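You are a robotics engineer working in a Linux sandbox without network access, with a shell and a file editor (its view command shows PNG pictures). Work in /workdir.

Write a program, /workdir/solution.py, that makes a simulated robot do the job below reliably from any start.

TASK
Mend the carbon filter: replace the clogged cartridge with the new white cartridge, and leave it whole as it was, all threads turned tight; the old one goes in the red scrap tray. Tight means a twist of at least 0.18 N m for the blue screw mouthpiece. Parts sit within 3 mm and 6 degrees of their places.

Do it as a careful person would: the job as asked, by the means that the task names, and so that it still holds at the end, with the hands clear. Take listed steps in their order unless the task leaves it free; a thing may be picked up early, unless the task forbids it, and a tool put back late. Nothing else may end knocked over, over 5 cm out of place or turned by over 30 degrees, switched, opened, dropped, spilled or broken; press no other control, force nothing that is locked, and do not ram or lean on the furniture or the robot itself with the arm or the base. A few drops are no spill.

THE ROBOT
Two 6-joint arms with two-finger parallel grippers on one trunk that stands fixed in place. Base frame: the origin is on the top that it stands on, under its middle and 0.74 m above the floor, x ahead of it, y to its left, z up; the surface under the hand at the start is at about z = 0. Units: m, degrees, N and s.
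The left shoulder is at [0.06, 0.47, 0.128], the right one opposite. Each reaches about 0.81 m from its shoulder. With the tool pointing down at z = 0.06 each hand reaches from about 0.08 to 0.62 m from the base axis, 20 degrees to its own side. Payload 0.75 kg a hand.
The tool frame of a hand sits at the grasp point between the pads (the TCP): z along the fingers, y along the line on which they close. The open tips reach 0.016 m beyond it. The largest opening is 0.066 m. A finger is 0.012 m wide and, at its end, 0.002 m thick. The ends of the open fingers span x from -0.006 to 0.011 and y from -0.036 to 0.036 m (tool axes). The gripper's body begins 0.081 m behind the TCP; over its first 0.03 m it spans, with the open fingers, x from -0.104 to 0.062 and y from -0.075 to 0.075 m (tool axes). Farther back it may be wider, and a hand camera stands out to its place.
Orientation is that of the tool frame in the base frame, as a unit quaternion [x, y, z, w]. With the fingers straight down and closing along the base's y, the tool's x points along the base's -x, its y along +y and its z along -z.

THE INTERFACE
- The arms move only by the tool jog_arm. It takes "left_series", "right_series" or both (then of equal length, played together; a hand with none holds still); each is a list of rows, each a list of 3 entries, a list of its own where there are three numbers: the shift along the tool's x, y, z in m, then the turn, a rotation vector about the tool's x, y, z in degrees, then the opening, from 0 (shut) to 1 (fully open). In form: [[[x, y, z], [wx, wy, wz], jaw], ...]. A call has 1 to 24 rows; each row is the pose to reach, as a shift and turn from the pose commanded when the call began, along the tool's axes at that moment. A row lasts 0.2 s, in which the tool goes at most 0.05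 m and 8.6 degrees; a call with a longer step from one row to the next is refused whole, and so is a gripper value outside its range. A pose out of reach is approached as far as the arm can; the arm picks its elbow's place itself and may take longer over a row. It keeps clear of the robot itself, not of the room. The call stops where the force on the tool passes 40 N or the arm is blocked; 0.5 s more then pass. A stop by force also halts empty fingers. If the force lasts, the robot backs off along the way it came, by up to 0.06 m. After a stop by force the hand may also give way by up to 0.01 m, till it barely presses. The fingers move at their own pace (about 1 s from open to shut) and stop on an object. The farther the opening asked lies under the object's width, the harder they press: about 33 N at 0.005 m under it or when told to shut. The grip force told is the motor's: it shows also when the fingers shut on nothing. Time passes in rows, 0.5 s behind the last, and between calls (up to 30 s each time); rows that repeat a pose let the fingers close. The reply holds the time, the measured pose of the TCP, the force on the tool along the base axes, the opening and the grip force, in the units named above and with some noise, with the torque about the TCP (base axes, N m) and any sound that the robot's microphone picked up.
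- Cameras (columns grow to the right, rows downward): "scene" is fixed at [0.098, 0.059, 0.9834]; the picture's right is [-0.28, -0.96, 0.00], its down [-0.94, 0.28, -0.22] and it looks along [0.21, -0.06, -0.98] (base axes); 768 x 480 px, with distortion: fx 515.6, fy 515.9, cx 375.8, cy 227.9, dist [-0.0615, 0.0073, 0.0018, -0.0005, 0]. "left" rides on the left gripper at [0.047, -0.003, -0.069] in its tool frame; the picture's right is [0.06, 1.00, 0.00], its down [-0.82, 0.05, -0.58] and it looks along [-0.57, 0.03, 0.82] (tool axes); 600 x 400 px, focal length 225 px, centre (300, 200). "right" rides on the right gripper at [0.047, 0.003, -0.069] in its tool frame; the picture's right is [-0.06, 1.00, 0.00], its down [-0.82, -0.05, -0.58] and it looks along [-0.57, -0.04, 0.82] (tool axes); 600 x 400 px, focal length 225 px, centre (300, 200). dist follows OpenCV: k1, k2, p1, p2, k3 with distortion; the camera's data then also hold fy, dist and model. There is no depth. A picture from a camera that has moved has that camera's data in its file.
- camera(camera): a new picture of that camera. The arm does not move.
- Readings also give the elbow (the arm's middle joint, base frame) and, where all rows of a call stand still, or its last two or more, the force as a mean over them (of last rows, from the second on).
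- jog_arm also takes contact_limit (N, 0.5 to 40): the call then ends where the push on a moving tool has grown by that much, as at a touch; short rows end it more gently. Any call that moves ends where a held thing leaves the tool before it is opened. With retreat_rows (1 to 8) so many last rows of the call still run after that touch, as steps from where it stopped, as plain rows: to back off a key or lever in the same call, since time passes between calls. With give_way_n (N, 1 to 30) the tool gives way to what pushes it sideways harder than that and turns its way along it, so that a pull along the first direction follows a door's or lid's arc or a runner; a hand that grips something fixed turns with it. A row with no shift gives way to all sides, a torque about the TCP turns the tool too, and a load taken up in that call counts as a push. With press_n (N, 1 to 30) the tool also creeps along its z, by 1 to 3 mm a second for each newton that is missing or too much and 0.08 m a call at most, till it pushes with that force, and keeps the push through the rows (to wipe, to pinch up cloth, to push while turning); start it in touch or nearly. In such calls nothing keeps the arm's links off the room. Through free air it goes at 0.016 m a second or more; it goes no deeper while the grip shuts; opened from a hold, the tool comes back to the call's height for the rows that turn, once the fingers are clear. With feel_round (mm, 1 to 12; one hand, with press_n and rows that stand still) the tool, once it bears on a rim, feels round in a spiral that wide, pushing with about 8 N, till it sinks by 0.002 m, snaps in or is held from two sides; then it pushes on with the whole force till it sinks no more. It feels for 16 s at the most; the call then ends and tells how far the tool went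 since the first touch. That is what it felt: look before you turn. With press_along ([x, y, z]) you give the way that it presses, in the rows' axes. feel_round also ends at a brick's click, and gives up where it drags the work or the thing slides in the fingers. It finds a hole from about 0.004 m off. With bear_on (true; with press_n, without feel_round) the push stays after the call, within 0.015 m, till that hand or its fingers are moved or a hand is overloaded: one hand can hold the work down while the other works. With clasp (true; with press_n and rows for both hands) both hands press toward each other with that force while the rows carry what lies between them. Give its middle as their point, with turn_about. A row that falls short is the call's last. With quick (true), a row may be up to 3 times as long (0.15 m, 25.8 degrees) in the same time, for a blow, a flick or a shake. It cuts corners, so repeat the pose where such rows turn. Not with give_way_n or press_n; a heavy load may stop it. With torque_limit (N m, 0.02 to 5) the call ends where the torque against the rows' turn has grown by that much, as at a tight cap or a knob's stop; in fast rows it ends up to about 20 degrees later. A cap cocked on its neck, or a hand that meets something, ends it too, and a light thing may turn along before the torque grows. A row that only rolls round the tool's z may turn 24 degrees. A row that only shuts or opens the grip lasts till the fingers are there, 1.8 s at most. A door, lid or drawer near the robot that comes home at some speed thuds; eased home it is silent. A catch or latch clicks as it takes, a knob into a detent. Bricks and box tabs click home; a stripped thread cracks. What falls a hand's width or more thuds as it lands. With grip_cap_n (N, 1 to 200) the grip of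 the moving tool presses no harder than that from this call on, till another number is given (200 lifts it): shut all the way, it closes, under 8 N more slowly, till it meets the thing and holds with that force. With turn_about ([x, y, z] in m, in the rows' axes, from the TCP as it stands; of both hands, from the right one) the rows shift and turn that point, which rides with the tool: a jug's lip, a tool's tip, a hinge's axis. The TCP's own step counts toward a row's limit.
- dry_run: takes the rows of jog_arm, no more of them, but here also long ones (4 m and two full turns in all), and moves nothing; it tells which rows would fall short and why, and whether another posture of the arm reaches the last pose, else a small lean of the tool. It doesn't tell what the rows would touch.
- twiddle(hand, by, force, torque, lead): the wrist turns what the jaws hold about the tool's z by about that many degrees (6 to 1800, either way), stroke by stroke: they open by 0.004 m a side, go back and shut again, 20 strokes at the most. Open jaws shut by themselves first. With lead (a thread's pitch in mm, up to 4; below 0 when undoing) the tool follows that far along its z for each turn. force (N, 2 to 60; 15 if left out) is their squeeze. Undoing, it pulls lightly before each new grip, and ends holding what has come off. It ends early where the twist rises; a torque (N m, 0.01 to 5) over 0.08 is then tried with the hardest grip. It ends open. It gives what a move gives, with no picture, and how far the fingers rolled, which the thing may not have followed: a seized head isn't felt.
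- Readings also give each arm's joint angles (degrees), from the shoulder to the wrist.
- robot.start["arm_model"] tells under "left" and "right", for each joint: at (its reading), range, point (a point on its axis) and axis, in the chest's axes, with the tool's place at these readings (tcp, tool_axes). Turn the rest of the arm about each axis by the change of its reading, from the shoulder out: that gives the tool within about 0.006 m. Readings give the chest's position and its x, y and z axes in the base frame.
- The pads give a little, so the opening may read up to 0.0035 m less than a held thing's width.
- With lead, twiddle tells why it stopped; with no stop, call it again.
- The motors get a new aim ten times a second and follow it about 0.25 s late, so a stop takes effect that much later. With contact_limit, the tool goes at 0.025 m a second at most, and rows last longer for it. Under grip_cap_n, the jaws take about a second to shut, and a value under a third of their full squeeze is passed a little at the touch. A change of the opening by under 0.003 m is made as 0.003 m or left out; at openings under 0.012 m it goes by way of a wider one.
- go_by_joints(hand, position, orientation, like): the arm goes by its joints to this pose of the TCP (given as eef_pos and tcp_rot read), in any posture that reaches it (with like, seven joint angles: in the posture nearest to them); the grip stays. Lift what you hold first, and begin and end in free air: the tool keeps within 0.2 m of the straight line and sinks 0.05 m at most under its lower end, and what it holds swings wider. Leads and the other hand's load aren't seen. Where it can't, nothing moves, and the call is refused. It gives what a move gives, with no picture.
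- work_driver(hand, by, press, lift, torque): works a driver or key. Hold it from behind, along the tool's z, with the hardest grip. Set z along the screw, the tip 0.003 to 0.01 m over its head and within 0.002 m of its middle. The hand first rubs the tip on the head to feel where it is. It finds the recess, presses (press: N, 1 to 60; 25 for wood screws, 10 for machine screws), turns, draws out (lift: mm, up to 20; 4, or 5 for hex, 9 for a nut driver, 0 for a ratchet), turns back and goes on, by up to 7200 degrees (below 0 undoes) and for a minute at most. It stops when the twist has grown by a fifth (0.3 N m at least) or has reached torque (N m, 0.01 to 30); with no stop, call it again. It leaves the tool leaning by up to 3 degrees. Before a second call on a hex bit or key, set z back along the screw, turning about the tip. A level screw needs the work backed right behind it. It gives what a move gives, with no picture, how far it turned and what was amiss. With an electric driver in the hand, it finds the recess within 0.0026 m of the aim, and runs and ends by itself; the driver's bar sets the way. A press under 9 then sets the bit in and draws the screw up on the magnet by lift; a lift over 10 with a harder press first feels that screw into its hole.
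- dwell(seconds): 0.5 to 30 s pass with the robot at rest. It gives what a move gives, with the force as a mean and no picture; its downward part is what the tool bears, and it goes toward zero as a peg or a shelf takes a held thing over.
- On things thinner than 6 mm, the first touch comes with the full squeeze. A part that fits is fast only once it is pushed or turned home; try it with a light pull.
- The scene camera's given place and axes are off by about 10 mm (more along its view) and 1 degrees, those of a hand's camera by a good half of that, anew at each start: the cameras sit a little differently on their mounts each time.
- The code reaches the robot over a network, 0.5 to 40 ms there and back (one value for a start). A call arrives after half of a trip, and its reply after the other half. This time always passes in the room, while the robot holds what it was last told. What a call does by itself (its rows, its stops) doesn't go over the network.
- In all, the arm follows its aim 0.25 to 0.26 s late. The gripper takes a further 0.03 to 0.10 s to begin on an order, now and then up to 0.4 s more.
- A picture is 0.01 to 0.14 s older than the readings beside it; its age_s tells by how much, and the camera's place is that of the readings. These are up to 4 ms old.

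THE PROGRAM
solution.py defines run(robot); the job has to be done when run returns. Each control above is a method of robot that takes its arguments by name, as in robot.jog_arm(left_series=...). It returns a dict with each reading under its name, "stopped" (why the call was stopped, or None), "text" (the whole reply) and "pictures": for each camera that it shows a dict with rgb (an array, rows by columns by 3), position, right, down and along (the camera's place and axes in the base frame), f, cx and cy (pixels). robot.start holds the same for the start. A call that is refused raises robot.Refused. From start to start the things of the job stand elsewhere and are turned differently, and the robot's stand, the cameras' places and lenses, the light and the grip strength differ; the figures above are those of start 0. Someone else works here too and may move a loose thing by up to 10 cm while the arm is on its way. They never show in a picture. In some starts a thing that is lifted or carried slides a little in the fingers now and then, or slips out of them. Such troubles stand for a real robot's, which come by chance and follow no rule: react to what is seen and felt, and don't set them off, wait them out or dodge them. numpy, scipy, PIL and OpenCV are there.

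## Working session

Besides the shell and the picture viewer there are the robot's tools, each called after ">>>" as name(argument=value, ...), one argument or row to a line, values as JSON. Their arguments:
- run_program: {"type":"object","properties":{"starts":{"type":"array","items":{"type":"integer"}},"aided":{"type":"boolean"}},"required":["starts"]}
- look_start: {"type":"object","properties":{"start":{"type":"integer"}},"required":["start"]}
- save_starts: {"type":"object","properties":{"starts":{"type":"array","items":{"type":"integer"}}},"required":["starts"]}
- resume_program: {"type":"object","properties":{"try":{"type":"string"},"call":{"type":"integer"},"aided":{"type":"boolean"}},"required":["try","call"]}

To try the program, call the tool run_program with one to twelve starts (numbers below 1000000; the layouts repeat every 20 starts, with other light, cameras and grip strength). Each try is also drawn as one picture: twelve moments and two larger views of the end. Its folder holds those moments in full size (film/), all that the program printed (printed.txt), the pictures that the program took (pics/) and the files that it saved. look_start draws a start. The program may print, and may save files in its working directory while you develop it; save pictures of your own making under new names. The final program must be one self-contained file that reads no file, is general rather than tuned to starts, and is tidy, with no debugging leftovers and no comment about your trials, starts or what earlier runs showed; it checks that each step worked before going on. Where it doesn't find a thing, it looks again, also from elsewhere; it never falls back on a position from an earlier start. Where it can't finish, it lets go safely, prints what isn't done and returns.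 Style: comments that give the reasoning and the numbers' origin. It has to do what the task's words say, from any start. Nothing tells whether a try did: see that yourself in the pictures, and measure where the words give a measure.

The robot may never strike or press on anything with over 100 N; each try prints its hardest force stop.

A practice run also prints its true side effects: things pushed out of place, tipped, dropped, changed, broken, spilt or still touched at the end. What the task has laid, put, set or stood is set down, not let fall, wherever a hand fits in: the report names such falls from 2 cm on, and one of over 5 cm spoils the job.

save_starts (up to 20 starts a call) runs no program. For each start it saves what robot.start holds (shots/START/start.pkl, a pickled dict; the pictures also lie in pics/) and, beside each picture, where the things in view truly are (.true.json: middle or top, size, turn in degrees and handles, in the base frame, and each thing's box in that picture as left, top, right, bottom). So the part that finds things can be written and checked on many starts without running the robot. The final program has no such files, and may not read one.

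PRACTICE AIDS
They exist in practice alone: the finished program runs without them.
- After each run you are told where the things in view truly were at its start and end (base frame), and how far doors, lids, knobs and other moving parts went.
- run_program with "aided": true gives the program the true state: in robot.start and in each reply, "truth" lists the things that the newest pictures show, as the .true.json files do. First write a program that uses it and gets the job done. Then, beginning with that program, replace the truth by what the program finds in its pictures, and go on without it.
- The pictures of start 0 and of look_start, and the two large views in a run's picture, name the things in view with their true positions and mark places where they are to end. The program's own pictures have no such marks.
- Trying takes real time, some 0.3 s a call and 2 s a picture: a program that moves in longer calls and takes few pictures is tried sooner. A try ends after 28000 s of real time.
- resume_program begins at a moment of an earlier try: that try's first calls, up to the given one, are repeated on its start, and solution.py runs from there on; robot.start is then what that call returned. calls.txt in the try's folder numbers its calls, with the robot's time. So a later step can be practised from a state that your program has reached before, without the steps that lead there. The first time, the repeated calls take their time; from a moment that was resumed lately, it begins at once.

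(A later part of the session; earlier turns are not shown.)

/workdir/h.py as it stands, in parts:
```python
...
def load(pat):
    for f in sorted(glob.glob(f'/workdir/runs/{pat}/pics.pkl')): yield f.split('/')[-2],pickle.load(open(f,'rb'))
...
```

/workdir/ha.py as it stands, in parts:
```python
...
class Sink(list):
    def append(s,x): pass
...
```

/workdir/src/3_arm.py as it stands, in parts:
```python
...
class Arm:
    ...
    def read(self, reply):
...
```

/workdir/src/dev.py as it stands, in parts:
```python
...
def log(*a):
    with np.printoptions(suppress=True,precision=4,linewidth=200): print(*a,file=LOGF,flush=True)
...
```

>>> run_program(
  starts=[120,110,111,114,102,104,105,106,107,108,109,130],
  aided=true,
)

```text
start 120: the program ran to its end; ended at 1908 s after 1375 calls; force stops 0; side effects: none; picture: runs/035_start120/film.png
truly, at the start (base frame, m): white cartridge middle [0.273, -0.193, 0.031], turned 171.0 degrees; glass filter dome middle [0.355, 0.052, 0.065], turned -90.0 degrees; blue screw mouthpiece middle [0.355, 0.052, 0.121], turned -90.0 degrees; scrap top [0.315, 0.287, 0.015], turned -90.0 degrees; red scrap tray middle [0.315, 0.287, 0.02], turned -90.0 degrees; steel filter foot middle [0.366, 0.052, 0.064], turned -90.0 degrees; green work board middle [0.465, 0.052, 0.006], turned -90.0 degrees; filter leaflet middle [0.622, 0.052, 0.144], turned -90.0 degrees
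truly, at the end (base frame, m): glass filter dome middle [0.353, 0.054, 0.065], turned -91.0 degrees; blue screw mouthpiece middle [0.353, 0.054, 0.121], turned 95.0 degrees; clogged cartridge middle [0.315, 0.285, 0.035], turned -77.0 degrees; scrap top [0.315, 0.287, 0.015], turned -90.0 degrees; red scrap tray middle [0.315, 0.287, 0.02], turned -90.0 degrees; steel filter foot middle [0.364, 0.054, 0.064], turned -93.0 degrees; green work board middle [0.465, 0.052, 0.006], turned -90.0 degrees; filter leaflet middle [0.622, 0.052, 0.144], turned -90.0 degrees
Starting a step anew: the brass screen is not where it was.
The filter is mended.

start 110: the program ran to its end; ended at 1644 s after 1270 calls; force stops 0; side effects: none; picture: runs/035_start110/film.png
truly, at the start (base frame, m): white cartridge middle [0.37, -0.15, 0.031], turned 99.0 degrees; glass filter dome middle [0.355, 0.052, 0.065], turned -90.0 degrees; blue screw mouthpiece middle [0.355, 0.052, 0.121], turned -90.0 degrees; scrap top [0.315, 0.287, 0.015], turned -90.0 degrees; red scrap tray middle [0.315, 0.287, 0.02], turned -90.0 degrees; steel filter foot middle [0.366, 0.052, 0.064], turned -90.0 degrees; green work board middle [0.465, 0.052, 0.006], turned -90.0 degrees; filter leaflet middle [0.622, 0.052, 0.144], turned -90.0 degrees
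truly, at the end (base frame, m): glass filter dome middle [0.357, 0.054, 0.065], turned -85.0 degrees; blue screw mouthpiece middle [0.357, 0.053, 0.121], turned -19.0 degrees; clogged cartridge middle [0.315, 0.284, 0.035], turned -69.0 degrees; scrap top [0.315, 0.287, 0.015], turned -90.0 degrees; red scrap tray middle [0.315, 0.287, 0.02], turned -90.0 degrees; steel filter foot middle [0.368, 0.053, 0.064], turned -93.0 degrees; green work board middle [0.465, 0.052, 0.006], turned -90.0 degrees; filter leaflet middle [0.622, 0.052, 0.144], turned -90.0 degrees
Starting a step anew: the glass dome does not go down.
The filter is mended.

start 111: the program ran to its end; ended at 2161 s after 1435 calls; force stops 0; side effects: none; picture: runs/035_start111/film.png
truly, at the start (base frame, m): white cartridge middle [0.412, -0.191, 0.031], turned 82.0 degrees; glass filter dome middle [0.355, 0.002, 0.065], turned -90.0 degrees; blue screw mouthpiece middle [0.355, 0.002, 0.121], turned -90.0 degrees; scrap top [0.315, 0.237, 0.015], turned -90.0 degrees; steel filter foot middle [0.366, 0.002, 0.064], turned -90.0 degrees; red scrap tray middle [0.315, 0.237, 0.02], turned -90.0 degrees; green work board middle [0.465, 0.002, 0.006], turned -90.0 degrees; filter leaflet middle [0.622, 0.002, 0.144], turned -90.0 degrees
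truly, at the end (base frame, m): glass filter dome middle [0.355, 0.005, 0.065], turned -95.0 degrees; blue screw mouthpiece middle [0.355, 0.006, 0.121], turned -11.0 degrees; clogged cartridge middle [0.315, 0.234, 0.035], turned -73.0 degrees; scrap top [0.315, 0.237, 0.015], turned -90.0 degrees; red scrap tray middle [0.315, 0.237, 0.02], turned -90.0 degrees; steel filter foot middle [0.366, 0.005, 0.064], turned -96.0 degrees; green work board middle [0.465, 0.002, 0.006], turned -90.0 degrees; filter leaflet middle [0.622, 0.002, 0.144], turned -90.0 degrees
Starting a step anew: the fingers do not get round the clogged cartridge.
The filter is mended.

start 114: the program ran to its end; ended at 1735 s after 1271 calls; force stops 0; side effects: none; picture: runs/035_start114/film.png
truly, at the start (base frame, m): white cartridge middle [0.267, -0.275, 0.031], turned -29.0 degrees; glass filter dome middle [0.355, -0.098, 0.065], turned -90.0 degrees; blue screw mouthpiece middle [0.355, -0.098, 0.121], turned -90.0 degrees; scrap top [0.315, 0.137, 0.015], turned -90.0 degrees; red scrap tray middle [0.315, 0.137, 0.02], turned -90.0 degrees; steel filter foot middle [0.366, -0.098, 0.064], turned -90.0 degrees; green work board middle [0.465, -0.098, 0.006], turned -90.0 degrees; filter leaflet middle [0.622, -0.098, 0.144], turned -90.0 degrees
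truly, at the end (base frame, m): white cartridge middle [0.356, -0.097, 0.051], turned -22.0 degrees; brass filter screen middle [0.355, -0.097, 0.079], turned -92.0 degrees; glass filter dome middle [0.355, -0.097, 0.065], turned -85.0 degrees; blue screw mouthpiece middle [0.355, -0.097, 0.121], turned 10.0 degrees; clogged cartridge middle [0.316, 0.135, 0.035], turned -6.0 degrees; scrap top [0.315, 0.137, 0.015], turned -90.0 degrees; red scrap tray middle [0.315, 0.137, 0.02], turned -90.0 degrees; steel filter foot middle [0.366, -0.097, 0.064], turned -91.0 degrees; green work board middle [0.465, -0.098, 0.006], turned -90.0 degrees; filter leaflet middle [0.622, -0.098, 0.144], turned -90.0 degrees
The filter is mended.

start 102: the program ran to its end; ended at 2125 s after 1420 calls; force stops 0; side effects: none; picture: runs/035_start102/film.png
truly, at the start (base frame, m): white cartridge middle [0.253, -0.219, 0.031], turned -56.0 degrees; glass filter dome middle [0.255, 0.002, 0.065], turned -90.0 degrees; blue screw mouthpiece middle [0.255, 0.002, 0.121], turned -90.0 degrees; scrap top [0.215, 0.237, 0.015], turned -90.0 degrees; red scrap tray middle [0.215, 0.237, 0.02], turned -90.0 degrees; filter leaflet middle [0.522, 0.002, 0.144], turned -90.0 degrees; steel filter foot middle [0.266, 0.002, 0.064], turned -90.0 degrees; green work board middle [0.365, 0.002, 0.006], turned -90.0 degrees
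truly, at the end (base frame, m): glass filter dome middle [0.257, 0.001, 0.065], turned -94.0 degrees; blue screw mouthpiece middle [0.258, 0.0, 0.121], turned -1.0 degrees; clogged cartridge middle [0.215, 0.234, 0.035], turned -79.0 degrees; scrap top [0.215, 0.237, 0.015], turned -90.0 degrees; red scrap tray middle [0.215, 0.237, 0.02], turned -90.0 degrees; filter leaflet middle [0.522, 0.002, 0.144], turned -90.0 degrees; green work board middle [0.365, 0.002, 0.006], turned -90.0 degrees; steel filter foot middle [0.269, -0.001, 0.064], turned -94.0 degrees
The filter is mended.

start 104: the program ran to its end; ended at 1426 s after 989 calls; force stops 0; side effects: cf dome is still touched; picture: runs/035_start104/film.png
truly, at the start (base frame, m): white cartridge middle [0.25, -0.306, 0.031], turned 14.0 degrees; glass filter dome middle [0.305, -0.048, 0.065], turned -90.0 degrees; blue screw mouthpiece middle [0.305, -0.048, 0.121], turned -90.0 degrees; scrap top [0.265, 0.187, 0.015], turned -90.0 degrees; red scrap tray middle [0.265, 0.187, 0.02], turned -90.0 degrees; steel filter foot middle [0.316, -0.048, 0.064], turned -90.0 degrees; green work board middle [0.415, -0.048, 0.006], turned -90.0 degrees; filter leaflet middle [0.572, -0.048, 0.144], turned -90.0 degrees
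truly, at the end (base frame, m): white cartridge middle [0.318, -0.059, 0.051], turned 35.0 degrees; brass filter screen middle [0.319, -0.058, 0.079], turned -122.0 degrees; glass filter dome middle [0.21, -0.002, 0.135], turned -82.0 degrees; blue screw mouthpiece middle [0.268, -0.169, 0.029], turned 13.0 degrees; clogged cartridge middle [0.265, 0.184, 0.035], turned -72.0 degrees; scrap top [0.265, 0.187, 0.015], turned -90.0 degrees; steel filter foot middle [0.33, -0.058, 0.064], turned -88.0 degrees; red scrap tray middle [0.265, 0.187, 0.02], turned -90.0 degrees; green work board middle [0.415, -0.048, 0.006], turned -90.0 degrees; filter leaflet middle [0.572, -0.048, 0.144], turned -90.0 degrees
Starting a step anew: the brass screen is not in the fingers.
Starting a step anew: the brass screen is not where it was.
Starting a step anew: the filter has been moved.
Starting a step anew: a place is out of reach of the right arm.
Starting a step anew: a place is out of reach of the right arm.
Starting a step anew: a place is out of reach of the right arm.
Starting a step anew: a place is out of reach of the right arm.
Starting a step anew: a place is out of reach of the right arm.
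Not done: after 6 tries a place is out of reach of the right arm.
Starting a step anew: a place is out of reach of the right arm.
Starting a step anew: a place is out of reach of the right arm.
Starting a step anew: a place is out of reach of the right arm.
Starting a step anew: a place is out of reach of the right arm.
Starting a step anew: a place is out of reach of the right arm.
Starting a step anew: a place is out of reach of the right arm.
The right arm is not parked: after 6 tries a place is out of reach of the right arm.

start 105: the program ran to its end; ended at 1624 s after 1216 calls; force stops 0; side effects: none; picture: runs/035_start105/film.png
truly, at the start (base frame, m): white cartridge middle [0.269, -0.242, 0.031], turned -90.0 degrees; glass filter dome middle [0.305, 0.052, 0.065], turned -90.0 degrees; blue screw mouthpiece middle [0.305, 0.052, 0.121], turned -90.0 degrees; scrap top [0.265, 0.287, 0.015], turned -90.0 degrees; steel filter foot middle [0.316, 0.052, 0.064], turned -90.0 degrees; green work board middle [0.415, 0.052, 0.006], turned -90.0 degrees; red scrap tray middle [0.265, 0.287, 0.02], turned -90.0 degrees; filter leaflet middle [0.572, 0.052, 0.144], turned -90.0 degrees
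truly, at the end (base frame, m): glass filter dome middle [0.306, 0.054, 0.065], turned -92.0 degrees; blue screw mouthpiece middle [0.305, 0.055, 0.121], turned 14.0 degrees; clogged cartridge middle [0.267, 0.285, 0.035], turned -70.0 degrees; scrap top [0.265, 0.287, 0.015], turned -90.0 degrees; red scrap tray middle [0.265, 0.287, 0.02], turned -90.0 degrees; steel filter foot middle [0.316, 0.055, 0.064], turned -93.0 degrees; filter leaflet middle [0.572, 0.052, 0.144], turned -90.0 degrees; green work board middle [0.415, 0.052, 0.006], turned -90.0 degrees
Starting a step anew: the mouthpiece is not where it was.
The filter is mended.

start 106: the program ran to its end; ended at 1894 s after 1267 calls; force stops 0; side effects: none; picture: runs/035_start106/film.png
truly, at the start (base frame, m): white cartridge middle [0.242, -0.232, 0.031], turned -81.0 degrees; glass filter dome middle [0.305, -0.048, 0.065], turned -90.0 degrees; blue screw mouthpiece middle [0.305, -0.048, 0.121], turned -90.0 degrees; scrap top [0.265, 0.187, 0.015], turned -90.0 degrees; steel filter foot middle [0.316, -0.048, 0.064], turned -90.0 degrees; red scrap tray middle [0.265, 0.187, 0.02], turned -90.0 degrees; green work board middle [0.415, -0.048, 0.006], turned -90.0 degrees; filter leaflet middle [0.572, -0.048, 0.144], turned -90.0 degrees
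truly, at the end (base frame, m): white cartridge middle [0.305, -0.047, 0.051], turned -77.0 degrees; brass filter screen middle [0.306, -0.047, 0.079], turned -90.0 degrees; glass filter dome middle [0.306, -0.045, 0.065], turned -93.0 degrees; blue screw mouthpiece middle [0.305, -0.046, 0.121], turned -138.0 degrees; clogged cartridge middle [0.266, 0.186, 0.035], turned -80.0 degrees; scrap top [0.265, 0.187, 0.015], turned -90.0 degrees; red scrap tray middle [0.265, 0.187, 0.02], turned -90.0 degrees; filter leaflet middle [0.572, -0.048, 0.144], turned -90.0 degrees; steel filter foot middle [0.317, -0.047, 0.064], turned -92.0 degrees; green work board middle [0.415, -0.048, 0.006], turned -90.0 degrees
The filter is mended.

start 107: the program did not end by itself; ended at 116 s after 86 calls; force stops 0; side effects: none; picture: runs/035_start107/film.png
truly, at the start (base frame, m): white cartridge middle [0.221, -0.285, 0.031], turned 12.0 degrees; glass filter dome middle [0.255, 0.002, 0.065], turned -90.0 degrees; blue screw mouthpiece middle [0.255, 0.002, 0.121], turned -90.0 degrees; scrap top [0.215, 0.237, 0.015], turned -90.0 degrees; filter leaflet middle [0.522, 0.002, 0.144], turned -90.0 degrees; steel filter foot middle [0.266, 0.002, 0.064], turned -90.0 degrees; green work board middle [0.365, 0.002, 0.006], turned -90.0 degrees; red scrap tray middle [0.215, 0.237, 0.02], turned -90.0 degrees
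truly, at the end (base frame, m): white cartridge middle [0.221, -0.285, 0.031], turned 12.0 degrees; glass filter dome middle [0.255, 0.002, 0.065], turned -90.0 degrees; blue screw mouthpiece middle [0.255, 0.002, 0.121], turned -90.0 degrees; scrap top [0.215, 0.237, 0.015], turned -90.0 degrees; steel filter foot middle [0.266, 0.002, 0.064], turned -90.0 degrees; green work board middle [0.365, 0.002, 0.006], turned -90.0 degrees; filter leaflet middle [0.522, 0.002, 0.144], turned -90.0 degrees; red scrap tray middle [0.215, 0.237, 0.02], turned -90.0 degrees

start 108: the program ran to its end; ended at 1856 s after 1307 calls; force stops 0; side effects: none; picture: runs/035_start108/film.png
truly, at the start (base frame, m): white cartridge middle [0.193, -0.253, 0.031], turned -125.0 degrees; glass filter dome middle [0.305, -0.048, 0.065], turned -90.0 degrees; blue screw mouthpiece middle [0.305, -0.048, 0.121], turned -90.0 degrees; scrap top [0.265, 0.187, 0.015], turned -90.0 degrees; red scrap tray middle [0.265, 0.187, 0.02], turned -90.0 degrees; steel filter foot middle [0.316, -0.048, 0.064], turned -90.0 degrees; green work board middle [0.415, -0.048, 0.006], turned -90.0 degrees; filter leaflet middle [0.572, -0.048, 0.144], turned -90.0 degrees
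truly, at the end (base frame, m): white cartridge middle [0.305, -0.048, 0.051], turned -126.0 degrees; brass filter screen middle [0.306, -0.048, 0.079], turned -89.0 degrees; glass filter dome middle [0.306, -0.047, 0.065], turned -96.0 degrees; blue screw mouthpiece middle [0.305, -0.048, 0.121], turned -2.0 degrees; clogged cartridge middle [0.267, 0.187, 0.035], turned -78.0 degrees; scrap top [0.265, 0.187, 0.015], turned -90.0 degrees; red scrap tray middle [0.265, 0.187, 0.02], turned -90.0 degrees; steel filter foot middle [0.317, -0.048, 0.064], turned -93.0 degrees; filter leaflet middle [0.572, -0.048, 0.144], turned -90.0 degrees; green work board middle [0.415, -0.048, 0.006], turned -90.0 degrees
Starting a step anew: the fingers do not get round the brass screen.
The filter is mended.

start 109: the program ran to its end; ended at 1724 s after 1246 calls; force stops 0; side effects: none; picture: runs/035_start109/film.png
truly, at the start (base frame, m): white cartridge middle [0.142, -0.22, 0.031], turned -33.0 degrees; glass filter dome middle [0.255, 0.002, 0.065], turned -90.0 degrees; blue screw mouthpiece middle [0.255, 0.002, 0.121], turned -90.0 degrees; scrap top [0.215, 0.237, 0.015], turned -90.0 degrees; red scrap tray middle [0.215, 0.237, 0.02], turned -90.0 degrees; steel filter foot middle [0.266, 0.002, 0.064], turned -90.0 degrees; filter leaflet middle [0.522, 0.002, 0.144], turned -90.0 degrees; green work board middle [0.365, 0.002, 0.006], turned -90.0 degrees
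truly, at the end (base frame, m): glass filter dome middle [0.255, 0.008, 0.065], turned -89.0 degrees; blue screw mouthpiece middle [0.256, 0.007, 0.121], turned 6.0 degrees; clogged cartridge middle [0.216, 0.236, 0.035], turned -76.0 degrees; scrap top [0.215, 0.237, 0.015], turned -90.0 degrees; red scrap tray middle [0.215, 0.237, 0.02], turned -90.0 degrees; filter leaflet middle [0.522, 0.002, 0.144], turned -90.0 degrees; green work board middle [0.365, 0.002, 0.006], turned -90.0 degrees; steel filter foot middle [0.267, 0.007, 0.064], turned -89.0 degrees
The filter is mended.

start 130: the program ran to its end; ended at 2434 s after 1597 calls; force stops 0; side effects: none; picture: runs/035_start130/film.png
truly, at the start (base frame, m): white cartridge middle [0.37, -0.15, 0.031], turned 99.0 degrees; glass filter dome middle [0.355, 0.052, 0.065], turned -90.0 degrees; blue screw mouthpiece middle [0.355, 0.052, 0.121], turned -90.0 degrees; scrap top [0.315, 0.287, 0.015], turned -90.0 degrees; steel filter foot middle [0.366, 0.052, 0.064], turned -90.0 degrees; red scrap tray middle [0.315, 0.287, 0.02], turned -90.0 degrees; green work board middle [0.465, 0.052, 0.006], turned -90.0 degrees; filter leaflet middle [0.622, 0.052, 0.144], turned -90.0 degrees
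truly, at the end (base frame, m): glass filter dome middle [0.355, 0.053, 0.065], turned -91.0 degrees; blue screw mouthpiece middle [0.354, 0.054, 0.121], turned -150.0 degrees; clogged cartridge middle [0.316, 0.284, 0.035], turned -70.0 degrees; scrap top [0.315, 0.287, 0.015], turned -90.0 degrees; red scrap tray middle [0.315, 0.287, 0.02], turned -90.0 degrees; steel filter foot middle [0.366, 0.053, 0.064], turned -93.0 degrees; green work board middle [0.465, 0.052, 0.006], turned -90.0 degrees; filter leaflet middle [0.622, 0.052, 0.144], turned -90.0 degrees
Starting a step anew: the brass screen is not in the fingers.
Starting a step anew: the white cartridge is not where it was.
The filter is mended.
```

```bash
cd /workdir; ls -la runs/035_start107; cat runs/035_start107/printed.txt; tail -22 runs/035_start107/log.txt | cut -c1-200; tail -4 runs/035_start107/calls.txt | cut -c1-300; python3 rep.py 035
```

```text
total 1388
drwxr-xr-x   4 agent agent    4096 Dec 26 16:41 .
drwxr-xr-x 108 agent agent    4096 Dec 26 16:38 ..
-rw-r--r--   1 agent agent    5278 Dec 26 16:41 bare.png
-rw-r--r--   1 agent agent    1516 Jan  1  1970 calls.txt
drwxr-xr-x   2 agent agent    4096 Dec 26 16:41 film
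-rw-r--r--   1 agent agent 1318328 Jan  1  1970 film.png
-rw-r--r--   1 agent agent    1948 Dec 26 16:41 log.txt
drwxr-xr-x   2 agent agent    4096 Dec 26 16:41 pics
-rw-r--r--   1 agent agent       0 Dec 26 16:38 printed.txt
-rw-r--r--   1 agent agent   69001 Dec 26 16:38 solution.py
   cal right filter foot 0.67 [-0.4  0.3 -0.2]
   cal right mouthpiece 0.88 [-0.1  0.5 -1.2]
cal right 9 [-0.41 -0.22 -0.22  2.3   0.91 -0.46] -1.4 [0.2493 0.0052 0.011 ] 0.2792511857456588
   cal left filter foot 0.68 [11.5  1.6 -2.8]
   cal left mouthpiece 0.9 [ 9.7 -0.2 -2.4]
   cal left filter foot 0.72 [-1.3  0.5 -1. ]
   cal left mouthpiece 0.9 [ 2.1  0.1 -0.1]
   cal left filter foot 0.69 [ 0.3 -0.1  0.5]
   cal left mouthpiece 0.88 [ 0.2 -0.4 -0.2]
   cal left filter foot 0.76 [ 0.2  0.6 -0.5]
   cal left mouthpiece 0.91 [-0.2  1.  -0.4]
   cal left filter foot 0.74 [0.1 0.1 0.2]
   cal left mouthpiece 0.91 [-0.5  0.6  0.4]
   cal left filter foot 0.73 [ 0.2 -0.3 -1.6]
   cal left mouthpiece 0.9 [-0.1  0.1 -0.8]
   cal left filter foot 0.62 [-1.  -0.8 -1.2]
   cal left mouthpiece 0.86 [-0.1  0.  -0.5]
   cal left filter foot 0.71 [-0.1 -0.  -1.1]
   cal left mouthpiece 0.88 [-0.1 -0.  -0.4]
   cal left filter foot 0.68 [-0.2 -0.1 -0.6]
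   cal left mouthpiece 0.85 [-0.   0.1 -0. ]
cal left 9 [-0.42 -0.47  0.05  1.25 -0.48  0.11] -1.5 [0.257 0.002 0.011] 0.2547880594715063
83 110.8 s camera
84 114.9 s jog_arm
85 116.0 s jog_arm
86 116.1 s camera
035_start102 legs 8 creeps 126 entered [ -8.5  -7.1 -10.1  -5.9] [0.3] [0.28 0.07 0.14 0.19 0.25 0.27 0.37] filled 27.0
035_start104 legs 9 creeps 71 entered [-7.  -6.6] filled 35.3
       RETRY the brass screen is not in the fingers [(875.9, ([0.3785, 0.3294, 0.2483])), (1124.9, ([ 0.3616, -0.1628, 0.1503]))]
       look_for brass screen [ 0.3616 -0.1628 0.18 ] [ 0.3576 -0.1595 0.0104] 1.0
       RETRY the brass screen is not where it was [(1127.5, ([0.3777, 0.3274, 0.2471])), (1142.7, ([ 0.3573, -0.1614, 0.0564]))]
       look_for brass screen [ 0.2767 -0.2183 0.22 ] [ 0.2811 -0.2231 0.0103] 1.0
       RETRY the filter has been moved [(1145.3, ([0.3771, 0.3259, 0.2462])), (1394.8, ([ 0.2924, -0.0443, 0.1872]))]
       RETRY a place is out of reach of the right arm [(1397.7, ([0.3763, 0.3238, 0.2443])), (1400.3, ([ 0.2084, -0.0022, 0.186 ]))]
       RETRY a place is out of reach of the right arm [(1402.9, ([0.3756, 0.3221, 0.2407])), (1400.3, ([ 0.2084, -0.0022, 0.186 ]))]
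       RETRY a place is out of reach of the right arm [(1405.5, ([0.3746, 0.3198, 0.2386])), (1400.3, ([ 0.2084, -0.0022, 0.186 ]))]
       RETRY a place is out of reach of the right arm [(1408.1, ([0.3743, 0.318 , 0.2358])), (1400.3, ([ 0.2084, -0.0022, 0.186 ]))]
       RETRY a place is out of reach of the right arm [(1410.7, ([0.3737, 0.3168, 0.2356])), (1400.3, ([ 0.2084, -0.0022, 0.186 ]))]
       RETRY a place is out of reach of the right arm [(1413.3, ([0.374 , 0.315 , 0.2348])), (1400.3, ([ 0.2084, -0.0022, 0.186 ]))]
       RETRY a place is out of reach of the right arm [(1415.9, ([0.3742, 0.3131, 0.234 ])), (1400.3, ([ 0.2084, -0.0022, 0.186 ]))]
       RETRY a place is out of reach of the right arm [(1418.5, ([0.3741, 0.311 , 0.2337])), (1400.3, ([ 0.2084, -0.0022, 0.186 ]))]
       RETRY a place is out of reach of the right arm [(1421.0, ([0.3743, 0.309 , 0.2334])), (1400.3, ([ 0.2084, -0.0022, 0.186 ]))]
       RETRY a place is out of reach of the right arm [(1423.6, ([0.3738, 0.3072, 0.2332])), (1400.3, ([ 0.2084, -0.0022, 0.186 ]))]
       RETRY a place is out of reach of the right arm [(1426.2, ([0.3733, 0.305 , 0.2333])), (1400.3, ([ 0.2084, -0.0022, 0.186 ]))]
035_start105 legs 9 creeps 66 entered [-10.8  -6.7  -6.7  -5.8] [0.19 0.24 0.27 0.28 0.34] [0.3] filled 25.3
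       RETRY the mouthpiece is not where it was [(1160.7, ([0.26 , 0.171 , 0.0786])), (731.9, ([ 0.3761, -0.3333, 0.2543]))]
       look_for mouthpiece [0.2608 0.1706 0.18 ] [0.1882 0.1592 0.0094] 0.86
035_start106 legs 8 creeps 108 entered [-7.  -6.1 -7.7 -5.9] [0.25 0.35] [0.26 0.36] filled 25.0
035_start107 legs 0 creeps 0 entered []
035_start108 legs 9 creeps 83 entered [-9.2 -5.1 -6.6 -6. ] [0.21 0.26 0.23 0.19 0.07 0.25 0.24 0.3 ] [0.38] [0.41] filled 26.7
       RETRY the fingers do not get round the brass screen [(621.2, ([ 0.3088, -0.0492, 0.0978])), (599.2, ([ 0.379 , -0.3298, 0.2478]))]
035_start109 legs 8 creeps 75 entered [-11.4  -9.6  -7.9  -5.7] [0.27 0.31 0.43] [0.21 0.15 0.26 0.39] filled 32.6
035_start110 legs 9 creeps 57 entered [-8.3 -8.5 -8.3 -5.6] [0.19 0.24 0.25 0.3  0.4 ] [0.18 0.14 0.22 0.3  0.33] filled 25.5
        hand glass dome 0.13 0.68 SLID [-14.6 0.5 12.4] [12.2 0.1 1.3]
       RETRY the glass dome does not go down [(576.0, ([0.3803, 0.1811, 0.0908])), (75.8, ([ 0.3755, -0.3304, 0.2509]))]
        hand white cartridge 0.31 0.78 SLID [0.5 0.6 4.2] [-0.3 -1.4 0. ]
035_start111 legs 9 creeps 131 entered [-8.8 -7.4 -4.  -4.3] [0.22 0.31 0.27 0.36] [0.34] filled 24.4
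       RETRY the fingers do not get round the clogged cartridge [(858.7, ([ 0.3486, -0.0003, 0.1194])), (843.7, ([ 0.3796, -0.3317, 0.2494]))]
035_start114 legs 9 creeps 76 entered [-9.7 -7.6 -8.9 -6. ] [0.23 0.28 0.28 0.33] [0.39] filled 48.3
035_start120 legs 10 creeps 92 entered [ -8.3  -6.2 -12.1  -5. ] [0.19 0.28 0.3  0.28 0.4 ] [0.24 0.38] filled 26.7
        hand clogged cartridge 0.0 0.64 SLID [ 0.1 0.5 11.8] [-0.6 -1. 0. ]
       RETRY the brass screen is not where it was [(922.9, ([0.3792, 0.3311, 0.253 ])), (929.8, ([ 0.341 , -0.0733, 0.0553]))]
       look_for brass screen [ 0.3421 -0.0773 0.18 ] [ 0.2626 -0.0964 0.0113] 1.0
       CAUGHT brass screen 0.03087306555908388
035_start130 legs 11 creeps 147 entered [-8.1 -7.4 -6.8 -5.1] [0.23 0.27 0.32 0.41] [0.29 0.48] filled 37.6
       RETRY the brass screen is not in the fingers [(783.7, ([0.3536, 0.054 , 0.1076])), (75.3, ([ 0.3762, -0.3329, 0.2494]))]
       look_for brass screen [ 0.3536 -0.166 0.25 ] [0.4237 0.0795 0.0112] 0.17
       RETRY the white cartridge is not where it was [(1047.8, ([0.3794, 0.3298, 0.2468])), (1054.0, ([ 0.3693, -0.1461, 0.0813]))]
       look_for white cartridge [ 0.3717 -0.1486 0.18 ] [ 0.3336 -0.0969 0.0106] 0.77
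        hand brass screen 0.7 0.95 SLID [0.3 0.1 3.7] [-3.6 0. 0.1]
entered 42 xy 50/90/100 [0.6 1.4 2.7] z [-12.1  -9.7  -7.   -5.2  -4. ] q 
foot 351 xy 50/90/100 [ 0.3  0.9 17.7] z [0. 0. 0. 0. 0.] q [41. 46. 61.]
lower 101 xy 50/90/100 [ 1.1  3.  15.3] z [-1.3 -0.5  0.   3.3 30.9] q 
place 137 xy 50/90/100 [ 0.4  2.9 15.3] z [-2.2 -1.1 -0.3  0.2  0.9] q [ 0. 82. 98.]
settle n [ 2.  6. 14.] angle [0.4 0.8 1.8]
```

```bash
cd /workdir && awk '/BRING white/{f=1} f' runs/035_start104/log.txt | sed 's/np.float64//g; s/array//g' | cut -c1-190 | grep -v "RETRY a place" | head -120
```

```text
BRING white cartridge on the rod right [ 0.2491 -0.3079  0.011 ] [ 0.3051 -0.0515  0.031 ] t 777.9 lean 6.0 roll [(0.0), (0.0)]
  place white cartridge [ 0.   0.8 -1. ] 0.98
  settle 0 [1.2 0.8 0.6] [1.2 0.8 0.6] 0.53
  place white cartridge [-0.   0.2 -0.9] 0.9
  settle 4 [ 0.4 -1.8 -1. ] [ 0.  -0.9 -0.4] 0.28
  held white cartridge 0.0411 0.82 [-0.3  0.4 -1.1] [-0.   0.9 30.4]
  hand white cartridge 0.83 0.83  [ 0.4  0.1 -0.1] [-0.6 -0.1 -0.1]
  foot [-0.2  1.4  0. ] 0.56 37
  hand white cartridge 0.66 0.68  [ 0.3 -0.2  0.7] [-0.6  0.3 -0.1]
  settle 1 [-1.9 -0.5  0.1] [-1.4  1.3  0.4] 1.59
  foot [-0.3  0.1  0. ] 0.66 45
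  hand white cartridge 0.67 0.68  [ 0.3 -0.1  0.7] [-0.6  0.2 -0.1]
  settle 4 [-0.  -1.6  1. ] [-0.1  0.2  0.2] 1.01
  foot [0.2 0.4 0. ] 0.63 42
  hand white cartridge 0.67 0.68  [ 0.3 -0.1  0.8] [-0.6  0.1 -0.1]
   true aim [0.304, -0.048, 0.14] 34.0 1 foot [0.316, -0.049] -90.0
  sink 9.8 14.0 10.7
  foot [-0.5 -0.1  0. ] 0.58 38
  hand white cartridge 0.68 0.68  [ 0.2 -0.1  0.8] [-0.5  0.3 -0. ]
  entered white cartridge [-0.3 -0.8 -7. ]
  hand white cartridge 0.69 0.69  [ 0.4 -0.2  0.6] [-0.5  0.4 -0.1]
  hand white cartridge 0.37 0.37  [-0. -0.  0.] [ 0.  0. -0.]
  lower white cartridge [-0.4 -0.3  0.8]
BRING brass screen on the rod right [ 0.3642 -0.1597  0.011 ] [ 0.3043 -0.0497  0.071 ] t 1029.0 lean 0.0 roll [(-0.0), (0.0)]
  place brass screen [ 0.   0.  -0.7] 1.0
  settle 4 [ 1.5 -1.3  0.4] [ 1.3  0.4 -0.5] 0.64
  place brass screen [-0.1  0.1 -0.6] 0.97
  settle 4 [0.6 2.6 1.1] [-0.4  0.4  0.1] 0.55
  held brass screen 0.0162 1.0 [ 0.  -0.1 -0.3] [ 0.2 -0.1 19.4]
  hand brass screen 1.0 1.0  [-0.1  0.1 -0.2] [-0.7 -0.2  0. ]
STOP right stopped in row 5 (right hand): the held thing left the tool; the commanded pose is now the measured one False [ 0.3616 -0.1628  0.1503]
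RETRY the brass screen is not in the fingers [(875.9, ([0.3785, 0.3294, 0.2483])), (1124.9, ([ 0.3616, -0.1628,  0.1503]))]
look_for brass screen [ 0.3616 -0.1628  0.18  ] [ 0.3576 -0.1595  0.0104] 1.0
BRING brass screen on the rod right [ 0.3576 -0.1595  0.011 ] [ 0.3043 -0.0497  0.071 ] t 1138.9 lean 0.0 roll [(-0.0), (0.0)]
  place brass screen [-11.  -5.   0.] 0.0
RETRY the brass screen is not where it was [(1127.5, ([0.3777, 0.3274, 0.2471])), (1142.7, ([ 0.3573, -0.1614,  0.0564]))]
look_for brass screen [ 0.3576 -0.1595  0.18  ] [ 0.3771 -0.0284  0.011 ] 0.23
look_for brass screen [ 0.3885 -0.0644  0.22  ] [0.2904 0.1485 0.0137] 0.42
look_for brass screen [ 0.2767 -0.1008  0.22  ] [0.2962 0.1519 0.0111] 0.62
look_for brass screen [ 0.2767 -0.2183  0.22  ] [ 0.2811 -0.2231  0.0103] 1.0
BRING brass screen on the rod right [ 0.2811 -0.2231  0.011 ] [ 0.3043 -0.0497  0.071 ] t 1179.1 lean 0.0 roll [(30.0), (0.0)]
  place brass screen [-0.6  0.7 -0.5] 1.0
  settle 5 [-1.9  1.2 -0.6] [-1.2  0.8 -0.2] 0.7
  place brass screen [-0.1 -0.  -0.3] 0.98
  settle 1 [ 0.9 -0.8  0.1] [ 0.  -0.7 -0.4] 0.13
  held brass screen 0.0168 1.0 [-0.2  0.2  0. ] [-0.1  0.9 20. ]
  hand brass screen 1.0 1.0  [ 0.1  0.  -0.1] [-0.2 -0.3  0. ]
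  foot [0.2 0.7 0. ] 0.66 43
  hand brass screen 0.93 0.93  [-0.1 -0.   0.3] [-0.7 -0.1  0. ]
  settle 0 [ 0.2  0.3 -0.1] [ 0.4  0.4 -0. ] 0.32
  foot [ 0.2 -0.2  0. ] 0.66 42
  hand brass screen 0.93 0.93  [-0.1 -0.   0.4] [-0.6 -0.2  0. ]
  settle 2 [ 1.1 -0.  -0.1] [-1.7 -0.1  1.1] 0.39
  foot [ 0.1 -0.1  0. ] 0.71 46
  hand brass screen 0.93 0.93  [-0.1 -0.   0.4] [-0.6 -0.2  0. ]
  settle 4 [-1.5 -0.2  1. ] [0.1 0.  0.3] 0.39
  foot [-0.3 -0.3  0. ] 0.67 44
  hand brass screen 0.93 0.93  [-0.1 -0.   0.4] [-0.7 -0.2  0. ]
   true aim [0.305, -0.048, 0.127] -123.0 0 foot [0.316, -0.049] -90.0
  sink 9.7 10.0 10.2
  foot [-0.3 -0.   0. ] 0.71 44
  hand brass screen 0.93 0.96  [-0.1 -0.   0.4] [-0.6 -0.2  0. ]
  entered brass screen [ 0.4  0.2 -6.6]
  hand brass screen 0.93 0.96  [-0.1 -0.   0.4] [-0.7 -0.1  0. ]
  hand brass screen 0.87 0.87  [-0.1 -0.   0.4] [-0.4 -0.1  0. ]
  lower brass screen [-0.2  0.4  0.2]
BRING glass dome on the rod right [0.2063 0.0298 0.011 ] [ 0.3042 -0.0496  0.027 ] t 1340.1 lean 10.0 roll [(-90.0), (-0.0)]
  place glass dome [-0.1  0.   0.9] 1.0
  settle 0 [ 0.3 -0.3 -1.1] [-0.1 -0.7 -2.7] 0.49
  place glass dome [-0.1  0.3  0.8] 0.99
  settle 2 [-0.6 -1.9 -1.6] [ 0.4  0.  -0.2] 0.31
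  held glass dome 0.0558 0.93 [0.  0.2 0.9] [-0.  -0.  58.3]
  hand glass dome 0.09 0.2  [ 0. -0.  0.] [ 0. -0. -0.]
  foot [ 14.4 -10.3   0. ] 0.58 42
RETRY the filter has been moved [(1145.3, ([0.3771, 0.3259, 0.2462])), (1394.8, ([ 0.2924, -0.0443,  0.1872]))]
```

```bash
cd /workdir && free -m; df -h /workdir | tail -1; dmesg 2>/dev/null | tail -5; cat /sys/fs/cgroup/memory.max /sys/fs/cgroup/memory.events 2>/dev/null; cat > t33.py <<'E'
import pickle,glob,numpy as np,sys
np.set_printoptions(suppress=True,precision=1,linewidth=200)
NAMES={'mouthpiece':'blue screw mouthpiece','glass dome':'glass filter dome','brass screen':'brass filter screen'}
for d in sorted(sum((glob.glob(f'runs/{r}*/pics.pkl') for r in sys.argv[1:]),[])):
    P=pickle.load(open(d,'rb')); last=None
    for i,p in enumerate(P):
        if not p['held']: last=None; continue
        t=p['truth'].get(NAMES.get(p['held'],p['held']))
        if not t: continue
        rel=p['tR'].T@(np.array(t['centre'])-p['tcp'])*1000
        if last is not None and not p['tag'].startswith('grasp') and np.linalg.norm(rel-last[0])>3.5: print(d[5:17],i,p['held'],p['tag'],'from',last[1],'rel',last[0],'d',rel-last[0],'tilt',last[2],t['tilt'],'w',last[3],p['width'],'z',round(p['tcp'][2],3))
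        last=(rel,p['tag'],t['tilt'],p['width'])
E
python3 t33.py 033 034 035
```

```text
               total        used        free      shared  buff/cache   available
Mem:            3984         369        3464          13         397        3615
Swap:              0           0           0
/dev/vda        252G   13G   69G  16% /
033_start45/ 78 brass screen lower<set_down from grasp<bring rel [-0.4 -4.8 12.3] d [5.9 1.5 5. ] tilt 0 0 w 0.0158 0.0158 z 0.066
033_start45/ 91 white cartridge hole<thread_on from thread_on<bring rel [ 1.5 -0.9  9. ] d [-0.7 -3.6  5.8] tilt 1 2 w 0.0402 0.04 z 0.152
033_start45/ 113 brass screen hole<thread_on from thread_on<bring rel [ 5.  -3.5 12.3] d [-3.8 -0.4  0.6] tilt 0 1 w 0.0158 0.0158 z 0.15
033_start46/ 58 brass screen lower<set_down from grasp<bring rel [ 1.4  7.7 12. ] d [ 4.9 -5.8 -1.2] tilt 0 0 w 0.0158 0.0158 z 0.065
033_start46/ 71 white cartridge hole<thread_on from thread_on<bring rel [-4.9 -1.7 11.1] d [-0.5 -2.6  4.1] tilt 0 5 w 0.0401 0.04 z 0.162
033_start46/ 82 brass screen hole<thread_on from thread_on<bring rel [ 7.3  2.3 11.2] d [-4.8  4.7  1.6] tilt 0 1 w 0.0158 0.0158 z 0.149
033_start47/ 65 brass screen lower<set_down from lower<set_down rel [ 2.5 -1.9 11.3] d [ 0.9 -0.9  4. ] tilt 0 0 w 0.0157 0.0157 z 0.034
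033_start47/ 77 white cartridge hole<thread_on from thread_on<bring rel [-1.7 -0.1 10.6] d [1.1 4.3 0.4] tilt 0 2 w 0.0406 0.0406 z 0.155
033_start47/ 98 glass dome hole<thread_on from thread_on<bring rel [ 0.2 -3.1 20.9] d [ 4.   1.2 -0.7] tilt 1 2 w 0.0565 0.0565 z 0.183
033_start49/ 48 mouthpiece lower<set_down from lift<bring rel [-1.2  6.1  0.2] d [ 5.5 -2.3 -0.5] tilt 0 1 w 0.0308 0.0308 z 0.064
033_start49/ 71 white cartridge hole<thread_on from thread_on<bring rel [-7.2 -0.4  8.9] d [ 2.8 -4.8  0.8] tilt 0 1 w 0.0399 0.0399 z 0.156
033_start49/ 100 mouthpiece hole<thread_on from thread_on<bring rel [-4.2 -0.5  1.4] d [4.3 7.  0.8] tilt 1 1 w 0.0304 0.0304 z 0.148
033_start51/ 77 clogged cartridge set_down<bring from grasp<bring rel [-1.6  5.1 12.5] d [ 0.6 -3.9 -0.9] tilt 0 1 w 0.0411 0.0411 z 0.168
033_start71/ 76 clogged cartridge set_down<bring from grasp<bring rel [-2.8  5.1 11. ] d [ 0.3 -4.4 -1.5] tilt 0 1 w 0.0411 0.0411 z 0.17
034_start100 78 white cartridge lower<set_down from grasp<bring rel [ 2.1 -5.5  7.8] d [-1.7  4.5  1.6] tilt 0 0 w 0.041 0.041 z 0.07
034_start101 54 glass dome lower<set_down from grasp<bring rel [ 2.2  2.2 20.5] d [-0.2 -4.   0.7] tilt 0 0 w 0.0557 0.0557 z 0.101
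034_start101 64 clogged cartridge set_down<bring from grasp<bring rel [ 1.3  2.3 10.2] d [ 2.6 -7.5 -0. ] tilt 0 1 w 0.0408 0.0408 z 0.166
034_start101 94 glass dome hole<thread_on from thread_on<bring rel [ 1.6 -2.  20.4] d [-0.9  3.4 -0.3] tilt 0 1 w 0.0557 0.0557 z 0.185
034_start103 62 brass screen lower<set_down from grasp<bring rel [-1.4 -7.2 11.6] d [ 8.   1.6 -0.5] tilt 0 0 w 0.0158 0.0158 z 0.064
034_start103 86 brass screen hole<thread_on from thread_on<bring rel [ 8.  -5.2 12.4] d [-7.4 -2.1  1.3] tilt 0 1 w 0.0158 0.0158 z 0.149
034_start112 66 brass screen lower<set_down from grasp<bring rel [ 6.6  8.  11.3] d [-9.2 -1.   2.1] tilt 0 0 w 0.0158 0.0158 z 0.063
034_start112 71 clogged cartridge set_down<bring from grasp<bring rel [ 4.1 -9.1  9.8] d [-1.1  7.3  0.2] tilt 0 1 w 0.0408 0.0408 z 0.166
034_start112 79 white cartridge hole<thread_on from thread_on<bring rel [10.3  0.9 10.4] d [-5.5  7.2  0.4] tilt 0 1 w 0.0408 0.0408 z 0.16
034_start112 90 brass screen hole<thread_on from thread_on<bring rel [-5.4  2.8 14.3] d [11.1  4.7 -2.3] tilt 1 1 w 0.0165 0.0165 z 0.15
034_start113 61 mouthpiece lower<set_down from lift<bring rel [-5.3 10.   0.5] d [ -2.6 -14.   -0.3] tilt 0 0 w 0.0295 0.0295 z 0.061
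034_start113 71 brass screen lower<set_down from grasp<bring rel [  0.3 -10.8  13.5] d [ 9.4  3.9 -2.4] tilt 0 1 w 0.0158 0.0158 z 0.066
034_start113 87 white cartridge hole<thread_on from thread_on<bring rel [-7.8  2.1  9.2] d [  3.1 -12.4  -0.2] tilt 1 2 w 0.0408 0.0408 z 0.159
034_start113 99 brass screen hole<thread_on from thread_on<bring rel [11.9 -2.6 10. ] d [-12.8  -7.9   3.3] tilt 1 1 w 0.0165 0.0165 z 0.148
034_start113 119 mouthpiece hole<thread_on from thread_on<bring rel [-7.2 -4.2  1.4] d [ 3.8 13.7  1.3] tilt 0 1 w 0.0295 0.0295 z 0.15
034_start116 60 brass screen lower<set_down from grasp<bring rel [ 1.7 -3.8 12. ] d [-3.5  0.   0.7] tilt 0 0 w 0.0162 0.0162 z 0.065
034_start116 65 clogged cartridge set_down<bring from grasp<bring rel [ 0.2 -3.9 11.7] d [-1.3  4.6  0.6] tilt 0 1 w 0.0411 0.0411 z 0.166
034_start116 84 brass screen hole<thread_on from thread_on<bring rel [ 1.6  4.2 12. ] d [ 3.2 -1.9  0.8] tilt 0 1 w 0.0168 0.0165 z 0.146
034_start117 81 white cartridge hole<thread_on from thread_on<bring rel [-7.6 -0.6 10.3] d [4.4 1.1 0.4] tilt 0 2 w 0.0414 0.0414 z 0.161
034_start118 74 white cartridge hole<thread_on from thread_on<bring rel [-2.5 -4.9  9.8] d [-0.6  3.6  0.3] tilt 1 1 w 0.0401 0.0401 z 0.158
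034_start118 95 glass dome hole<thread_on from thread_on<bring rel [-2.3 -4.2 21.5] d [-2.7  3.4 -0.5] tilt 0 0 w 0.0558 0.0558 z 0.19
034_start119 55 brass screen lower<set_down from grasp<bring rel [-0.9 -1.2 12.8] d [2.  2.6 3.6] tilt 0 1 w 0.016 0.016 z 0.065
034_start119 60 clogged cartridge set_down<bring from grasp<bring rel [-4.3 -1.8 10.5] d [-4.2  2.6 -0.8] tilt 0 1 w 0.041 0.0403 z 0.166
034_start119 85 brass screen hole<thread_on from hole<thread_on rel [ 4.1 -1.2 11.4] d [ 1.3 -0.4  5.6] tilt 1 1 w 0.016 0.016 z 0.141
035_start102 64 brass screen lower<set_down from grasp<bring rel [ 3.1 -2.7 11.8] d [ 2.5  3.  -0.7] tilt 0 0 w 0.0158 0.0158 z 0.062
035_start104 105 glass dome thread_on<bring from grasp<bring rel [-4.   1.1 19.9] d [ 3.8 -0.1 29.9] tilt 0 1 w 0.0558 0.0554 z 0.101
035_start105 53 glass dome lower<set_down from grasp<bring rel [-6.2  3.5 20.1] d [-3.4 -4.5 -0.4] tilt 0 1 w 0.0557 0.0557 z 0.103
035_start105 71 white cartridge hole<thread_on from thread_on<bring rel [ 1.6 -0.3  9.7] d [-0.6 -3.4  3.8] tilt 0 1 w 0.04 0.04 z 0.157
035_start105 91 glass dome hole<thread_on from thread_on<bring rel [-7.8 -0.7 18.6] d [3.8 4.4 0.8] tilt 1 0 w 0.0557 0.0557 z 0.191
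035_start106 59 brass screen lower<set_down from grasp<bring rel [ 3.7  7.4 12.6] d [ 4.4 -4.8 -1. ] tilt 0 0 w 0.0158 0.0158 z 0.064
035_start106 83 brass screen hole<thread_on from thread_on<bring rel [ 8.1  2.1 10.8] d [-5.8  4.9  1.3] tilt 0 1 w 0.0158 0.0158 z 0.15
035_start109 64 brass screen lower<set_down from grasp<bring rel [ 0.4 -5.4 13.7] d [ 7.4  0.6 -0.9] tilt 0 0 w 0.016 0.016 z 0.065
035_start109 77 white cartridge hole<thread_on from thread_on<bring rel [-5.6  0.1  9.6] d [ 2.5 -5.6  0.8] tilt 0 1 w 0.0401 0.0401 z 0.157
035_start109 87 brass screen hole<thread_on from thread_on<bring rel [ 7.1 -4.9 11.5] d [-6.7  0.   2.1] tilt 1 0 w 0.016 0.016 z 0.15
035_start110 55 glass dome lower<set_down from grasp<bring rel [-1.2  0.9 20.6] d [-11.1  -0.9  14.1] tilt 0 21 w 0.0567 0.0563 z 0.103
035_start110 80 white cartridge lower<set_down from grasp<bring rel [ 0.9  0.6 10.8] d [-0.9 -0.4  4.7] tilt 0 1 w 0.0409 0.0409 z 0.076
035_start111 74 clogged cartridge set_down<bring from grasp<bring rel [-4.2  5.9  9.6] d [ 0.4 -4.6 -1.6] tilt 0 3 w 0.0412 0.0412 z 0.168
035_start120 64 clogged cartridge set_down<bring from grasp<bring rel [ 2.2  3.3 11.8] d [-1.3  0.4 11.2] tilt 0 1 w 0.041 0.0406 z 0.167
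035_start130 113 brass screen hole<thread_on from thread_on<bring rel [ 0.2  1.2 13.3] d [-1.1 -0.6  3.7] tilt 0 3 w 0.0156 0.0156 z 0.15
```

```bash
cd /workdir && ls -la --time-style=full-iso runs/035_*/bare.png runs/035_*/misc.pkl runs/035_*/pics.pkl | awk '{print $5,$7,$9}' | cut -c1-90; cat > t34.py <<'E'
import glob,re,collections,numpy as np,pickle
Q=collections.defaultdict(list)
for d in sorted(glob.glob('runs/03[345]*/log.txt')):
    L=open(d).read().splitlines()
    for i,l in enumerate(L):
        m=re.match(r'  hand (.*?) ([\d.]+) ([\d.]+) ',l)
        if m:
            prev=L[i-1].split()[0]; nxt=L[i+1].split()[0] if i+1<len(L) else ''
            tag='lifted' if prev=='held' and nxt=='foot' else 'hole' if prev=='foot' else 'bottom' if nxt=='lower' else 'hover'
            Q[m[1],tag].append((max(float(m[2]),float(m[3])),d[5:17]))
for k in sorted(Q): v=sorted(Q[k]); print(k,len(v),v[:4],np.median([x[0] for x in v]))
E
python3 t34.py
```

```text
5844 16:41:11.598701512 runs/035_start102/bare.png
1496097 17:31:27.649599722 runs/035_start102/misc.pkl
99659657 17:31:27.613599720 runs/035_start102/pics.pkl
5140 16:42:20.752087664 runs/035_start104/bare.png
1036414 17:13:21.105553893 runs/035_start104/misc.pkl
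77276661 17:13:21.081553892 runs/035_start104/pics.pkl
5105 16:41:06.173409871 runs/035_start105/bare.png
1306493 17:24:02.585580950 runs/035_start105/misc.pkl
95336574 17:24:02.549580948 runs/035_start105/pics.pkl
5461 16:42:16.684899705 runs/035_start106/bare.png
1318188 17:27:22.529589383 runs/035_start106/misc.pkl
96052963 17:27:22.497589381 runs/035_start106/pics.pkl
5278 16:41:42.893143935 runs/035_start107/bare.png
5368 16:42:27.748031528 runs/035_start108/bare.png
1394372 17:28:01.817591040 runs/035_start108/misc.pkl
99667053 17:28:01.789591039 runs/035_start108/pics.pkl
5525 16:41:19.084868416 runs/035_start109/bare.png
1330630 17:24:16.205581524 runs/035_start109/misc.pkl
97493115 17:24:16.169581522 runs/035_start109/pics.pkl
5239 16:41:40.733473738 runs/035_start110/bare.png
1376701 17:24:30.989582148 runs/035_start110/misc.pkl
104003225 17:24:30.953582146 runs/035_start110/pics.pkl
5358 16:41:11.818333819 runs/035_start111/bare.png
1497261 17:30:56.701598416 runs/035_start111/misc.pkl
102537145 17:30:56.661598415 runs/035_start111/pics.pkl
4964 16:41:48.681074755 runs/035_start114/bare.png
1367490 17:24:53.489583097 runs/035_start114/misc.pkl
96784219 17:24:53.457583095 runs/035_start114/pics.pkl
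5317 16:41:38.033667419 runs/035_start120/bare.png
1468585 17:29:34.029594929 runs/035_start120/misc.pkl
102549551 17:29:33.993594928 runs/035_start120/pics.pkl
5620 16:42:15.835472727 runs/035_start130/bare.png
1660542 17:37:26.501614857 runs/035_start130/misc.pkl
119170455 17:37:26.457614856 runs/035_start130/pics.pkl
('brass screen', 'bottom') 60 [(0.8, '034_start113'), (0.82, '034_start112'), (0.82, '035_start102'), (0.82, '035_start102')] 0.915
('brass screen', 'hole') 127 [(0.86, '034_start113'), (0.86, '034_start113'), (0.86, '034_start113'), (0.86, '035_start102')] 1.0
('brass screen', 'hover') 58 [(0.8, '034_start113'), (0.86, '035_start102'), (0.88, '034_start113'), (0.88, '035_start102')] 1.0
('brass screen', 'lifted') 28 [(0.87, '034_start119'), (0.9, '034_start112'), (0.9, '035_start102'), (0.92, '034_start113')] 1.0
('clogged cartridge', 'bottom') 30 [(0.45, '035_start102'), (0.46, '033_start47/'), (0.46, '034_start116'), (0.47, '035_start114')] 0.54
('clogged cartridge', 'hover') 30 [(0.64, '035_start120'), (0.68, '033_start50/'), (0.71, '035_start111'), (0.72, '033_start51/')] 0.75
('glass dome', 'bottom') 65 [(0.84, '033_start47/'), (0.87, '033_start51/'), (0.87, '034_start101'), (0.87, '034_start118')] 0.92
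('glass dome', 'hole') 113 [(0.89, '033_start47/'), (0.89, '033_start47/'), (0.89, '033_start47/'), (0.89, '035_start130')] 0.93
('glass dome', 'hover') 58 [(0.68, '035_start110'), (0.82, '034_start118'), (0.86, '034_start115'), (0.87, '034_start101')] 0.93
('glass dome', 'lifted') 28 [(0.2, '035_start104'), (0.85, '033_start47/'), (0.89, '033_start45/'), (0.89, '033_start49/')] 0.92
('mouthpiece', 'bottom') 56 [(0.79, '033_start49/'), (0.8, '034_start115'), (0.82, '033_start47/'), (0.82, '033_start48/')] 0.87
('mouthpiece', 'hole') 115 [(0.77, '034_start115'), (0.78, '033_start47/'), (0.78, '033_start47/'), (0.79, '034_start115')] 0.86
('mouthpiece', 'hover') 56 [(0.73, '033_start49/'), (0.8, '033_start50/'), (0.81, '033_start47/'), (0.82, '033_start48/')] 0.86
('mouthpiece', 'lifted') 27 [(0.81, '033_start49/'), (0.81, '033_start50/'), (0.81, '035_start130'), (0.83, '035_start105')] 0.87
('white cartridge', 'bottom') 43 [(0.32, '034_start113'), (0.35, '034_start112'), (0.37, '035_start104'), (0.38, '033_start47/')] 0.49
('white cartridge', 'hole') 126 [(0.51, '035_start111'), (0.51, '035_start111'), (0.52, '035_start111'), (0.53, '034_start119')] 0.69
('white cartridge', 'hover') 34 [(0.52, '033_start50/'), (0.52, '035_start111'), (0.53, '034_start100'), (0.62, '034_start112')] 0.69
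('white cartridge', 'lifted') 29 [(0.59, '033_start50/'), (0.71, '034_start115'), (0.73, '035_start111'), (0.74, '033_start45/')] 0.83
```

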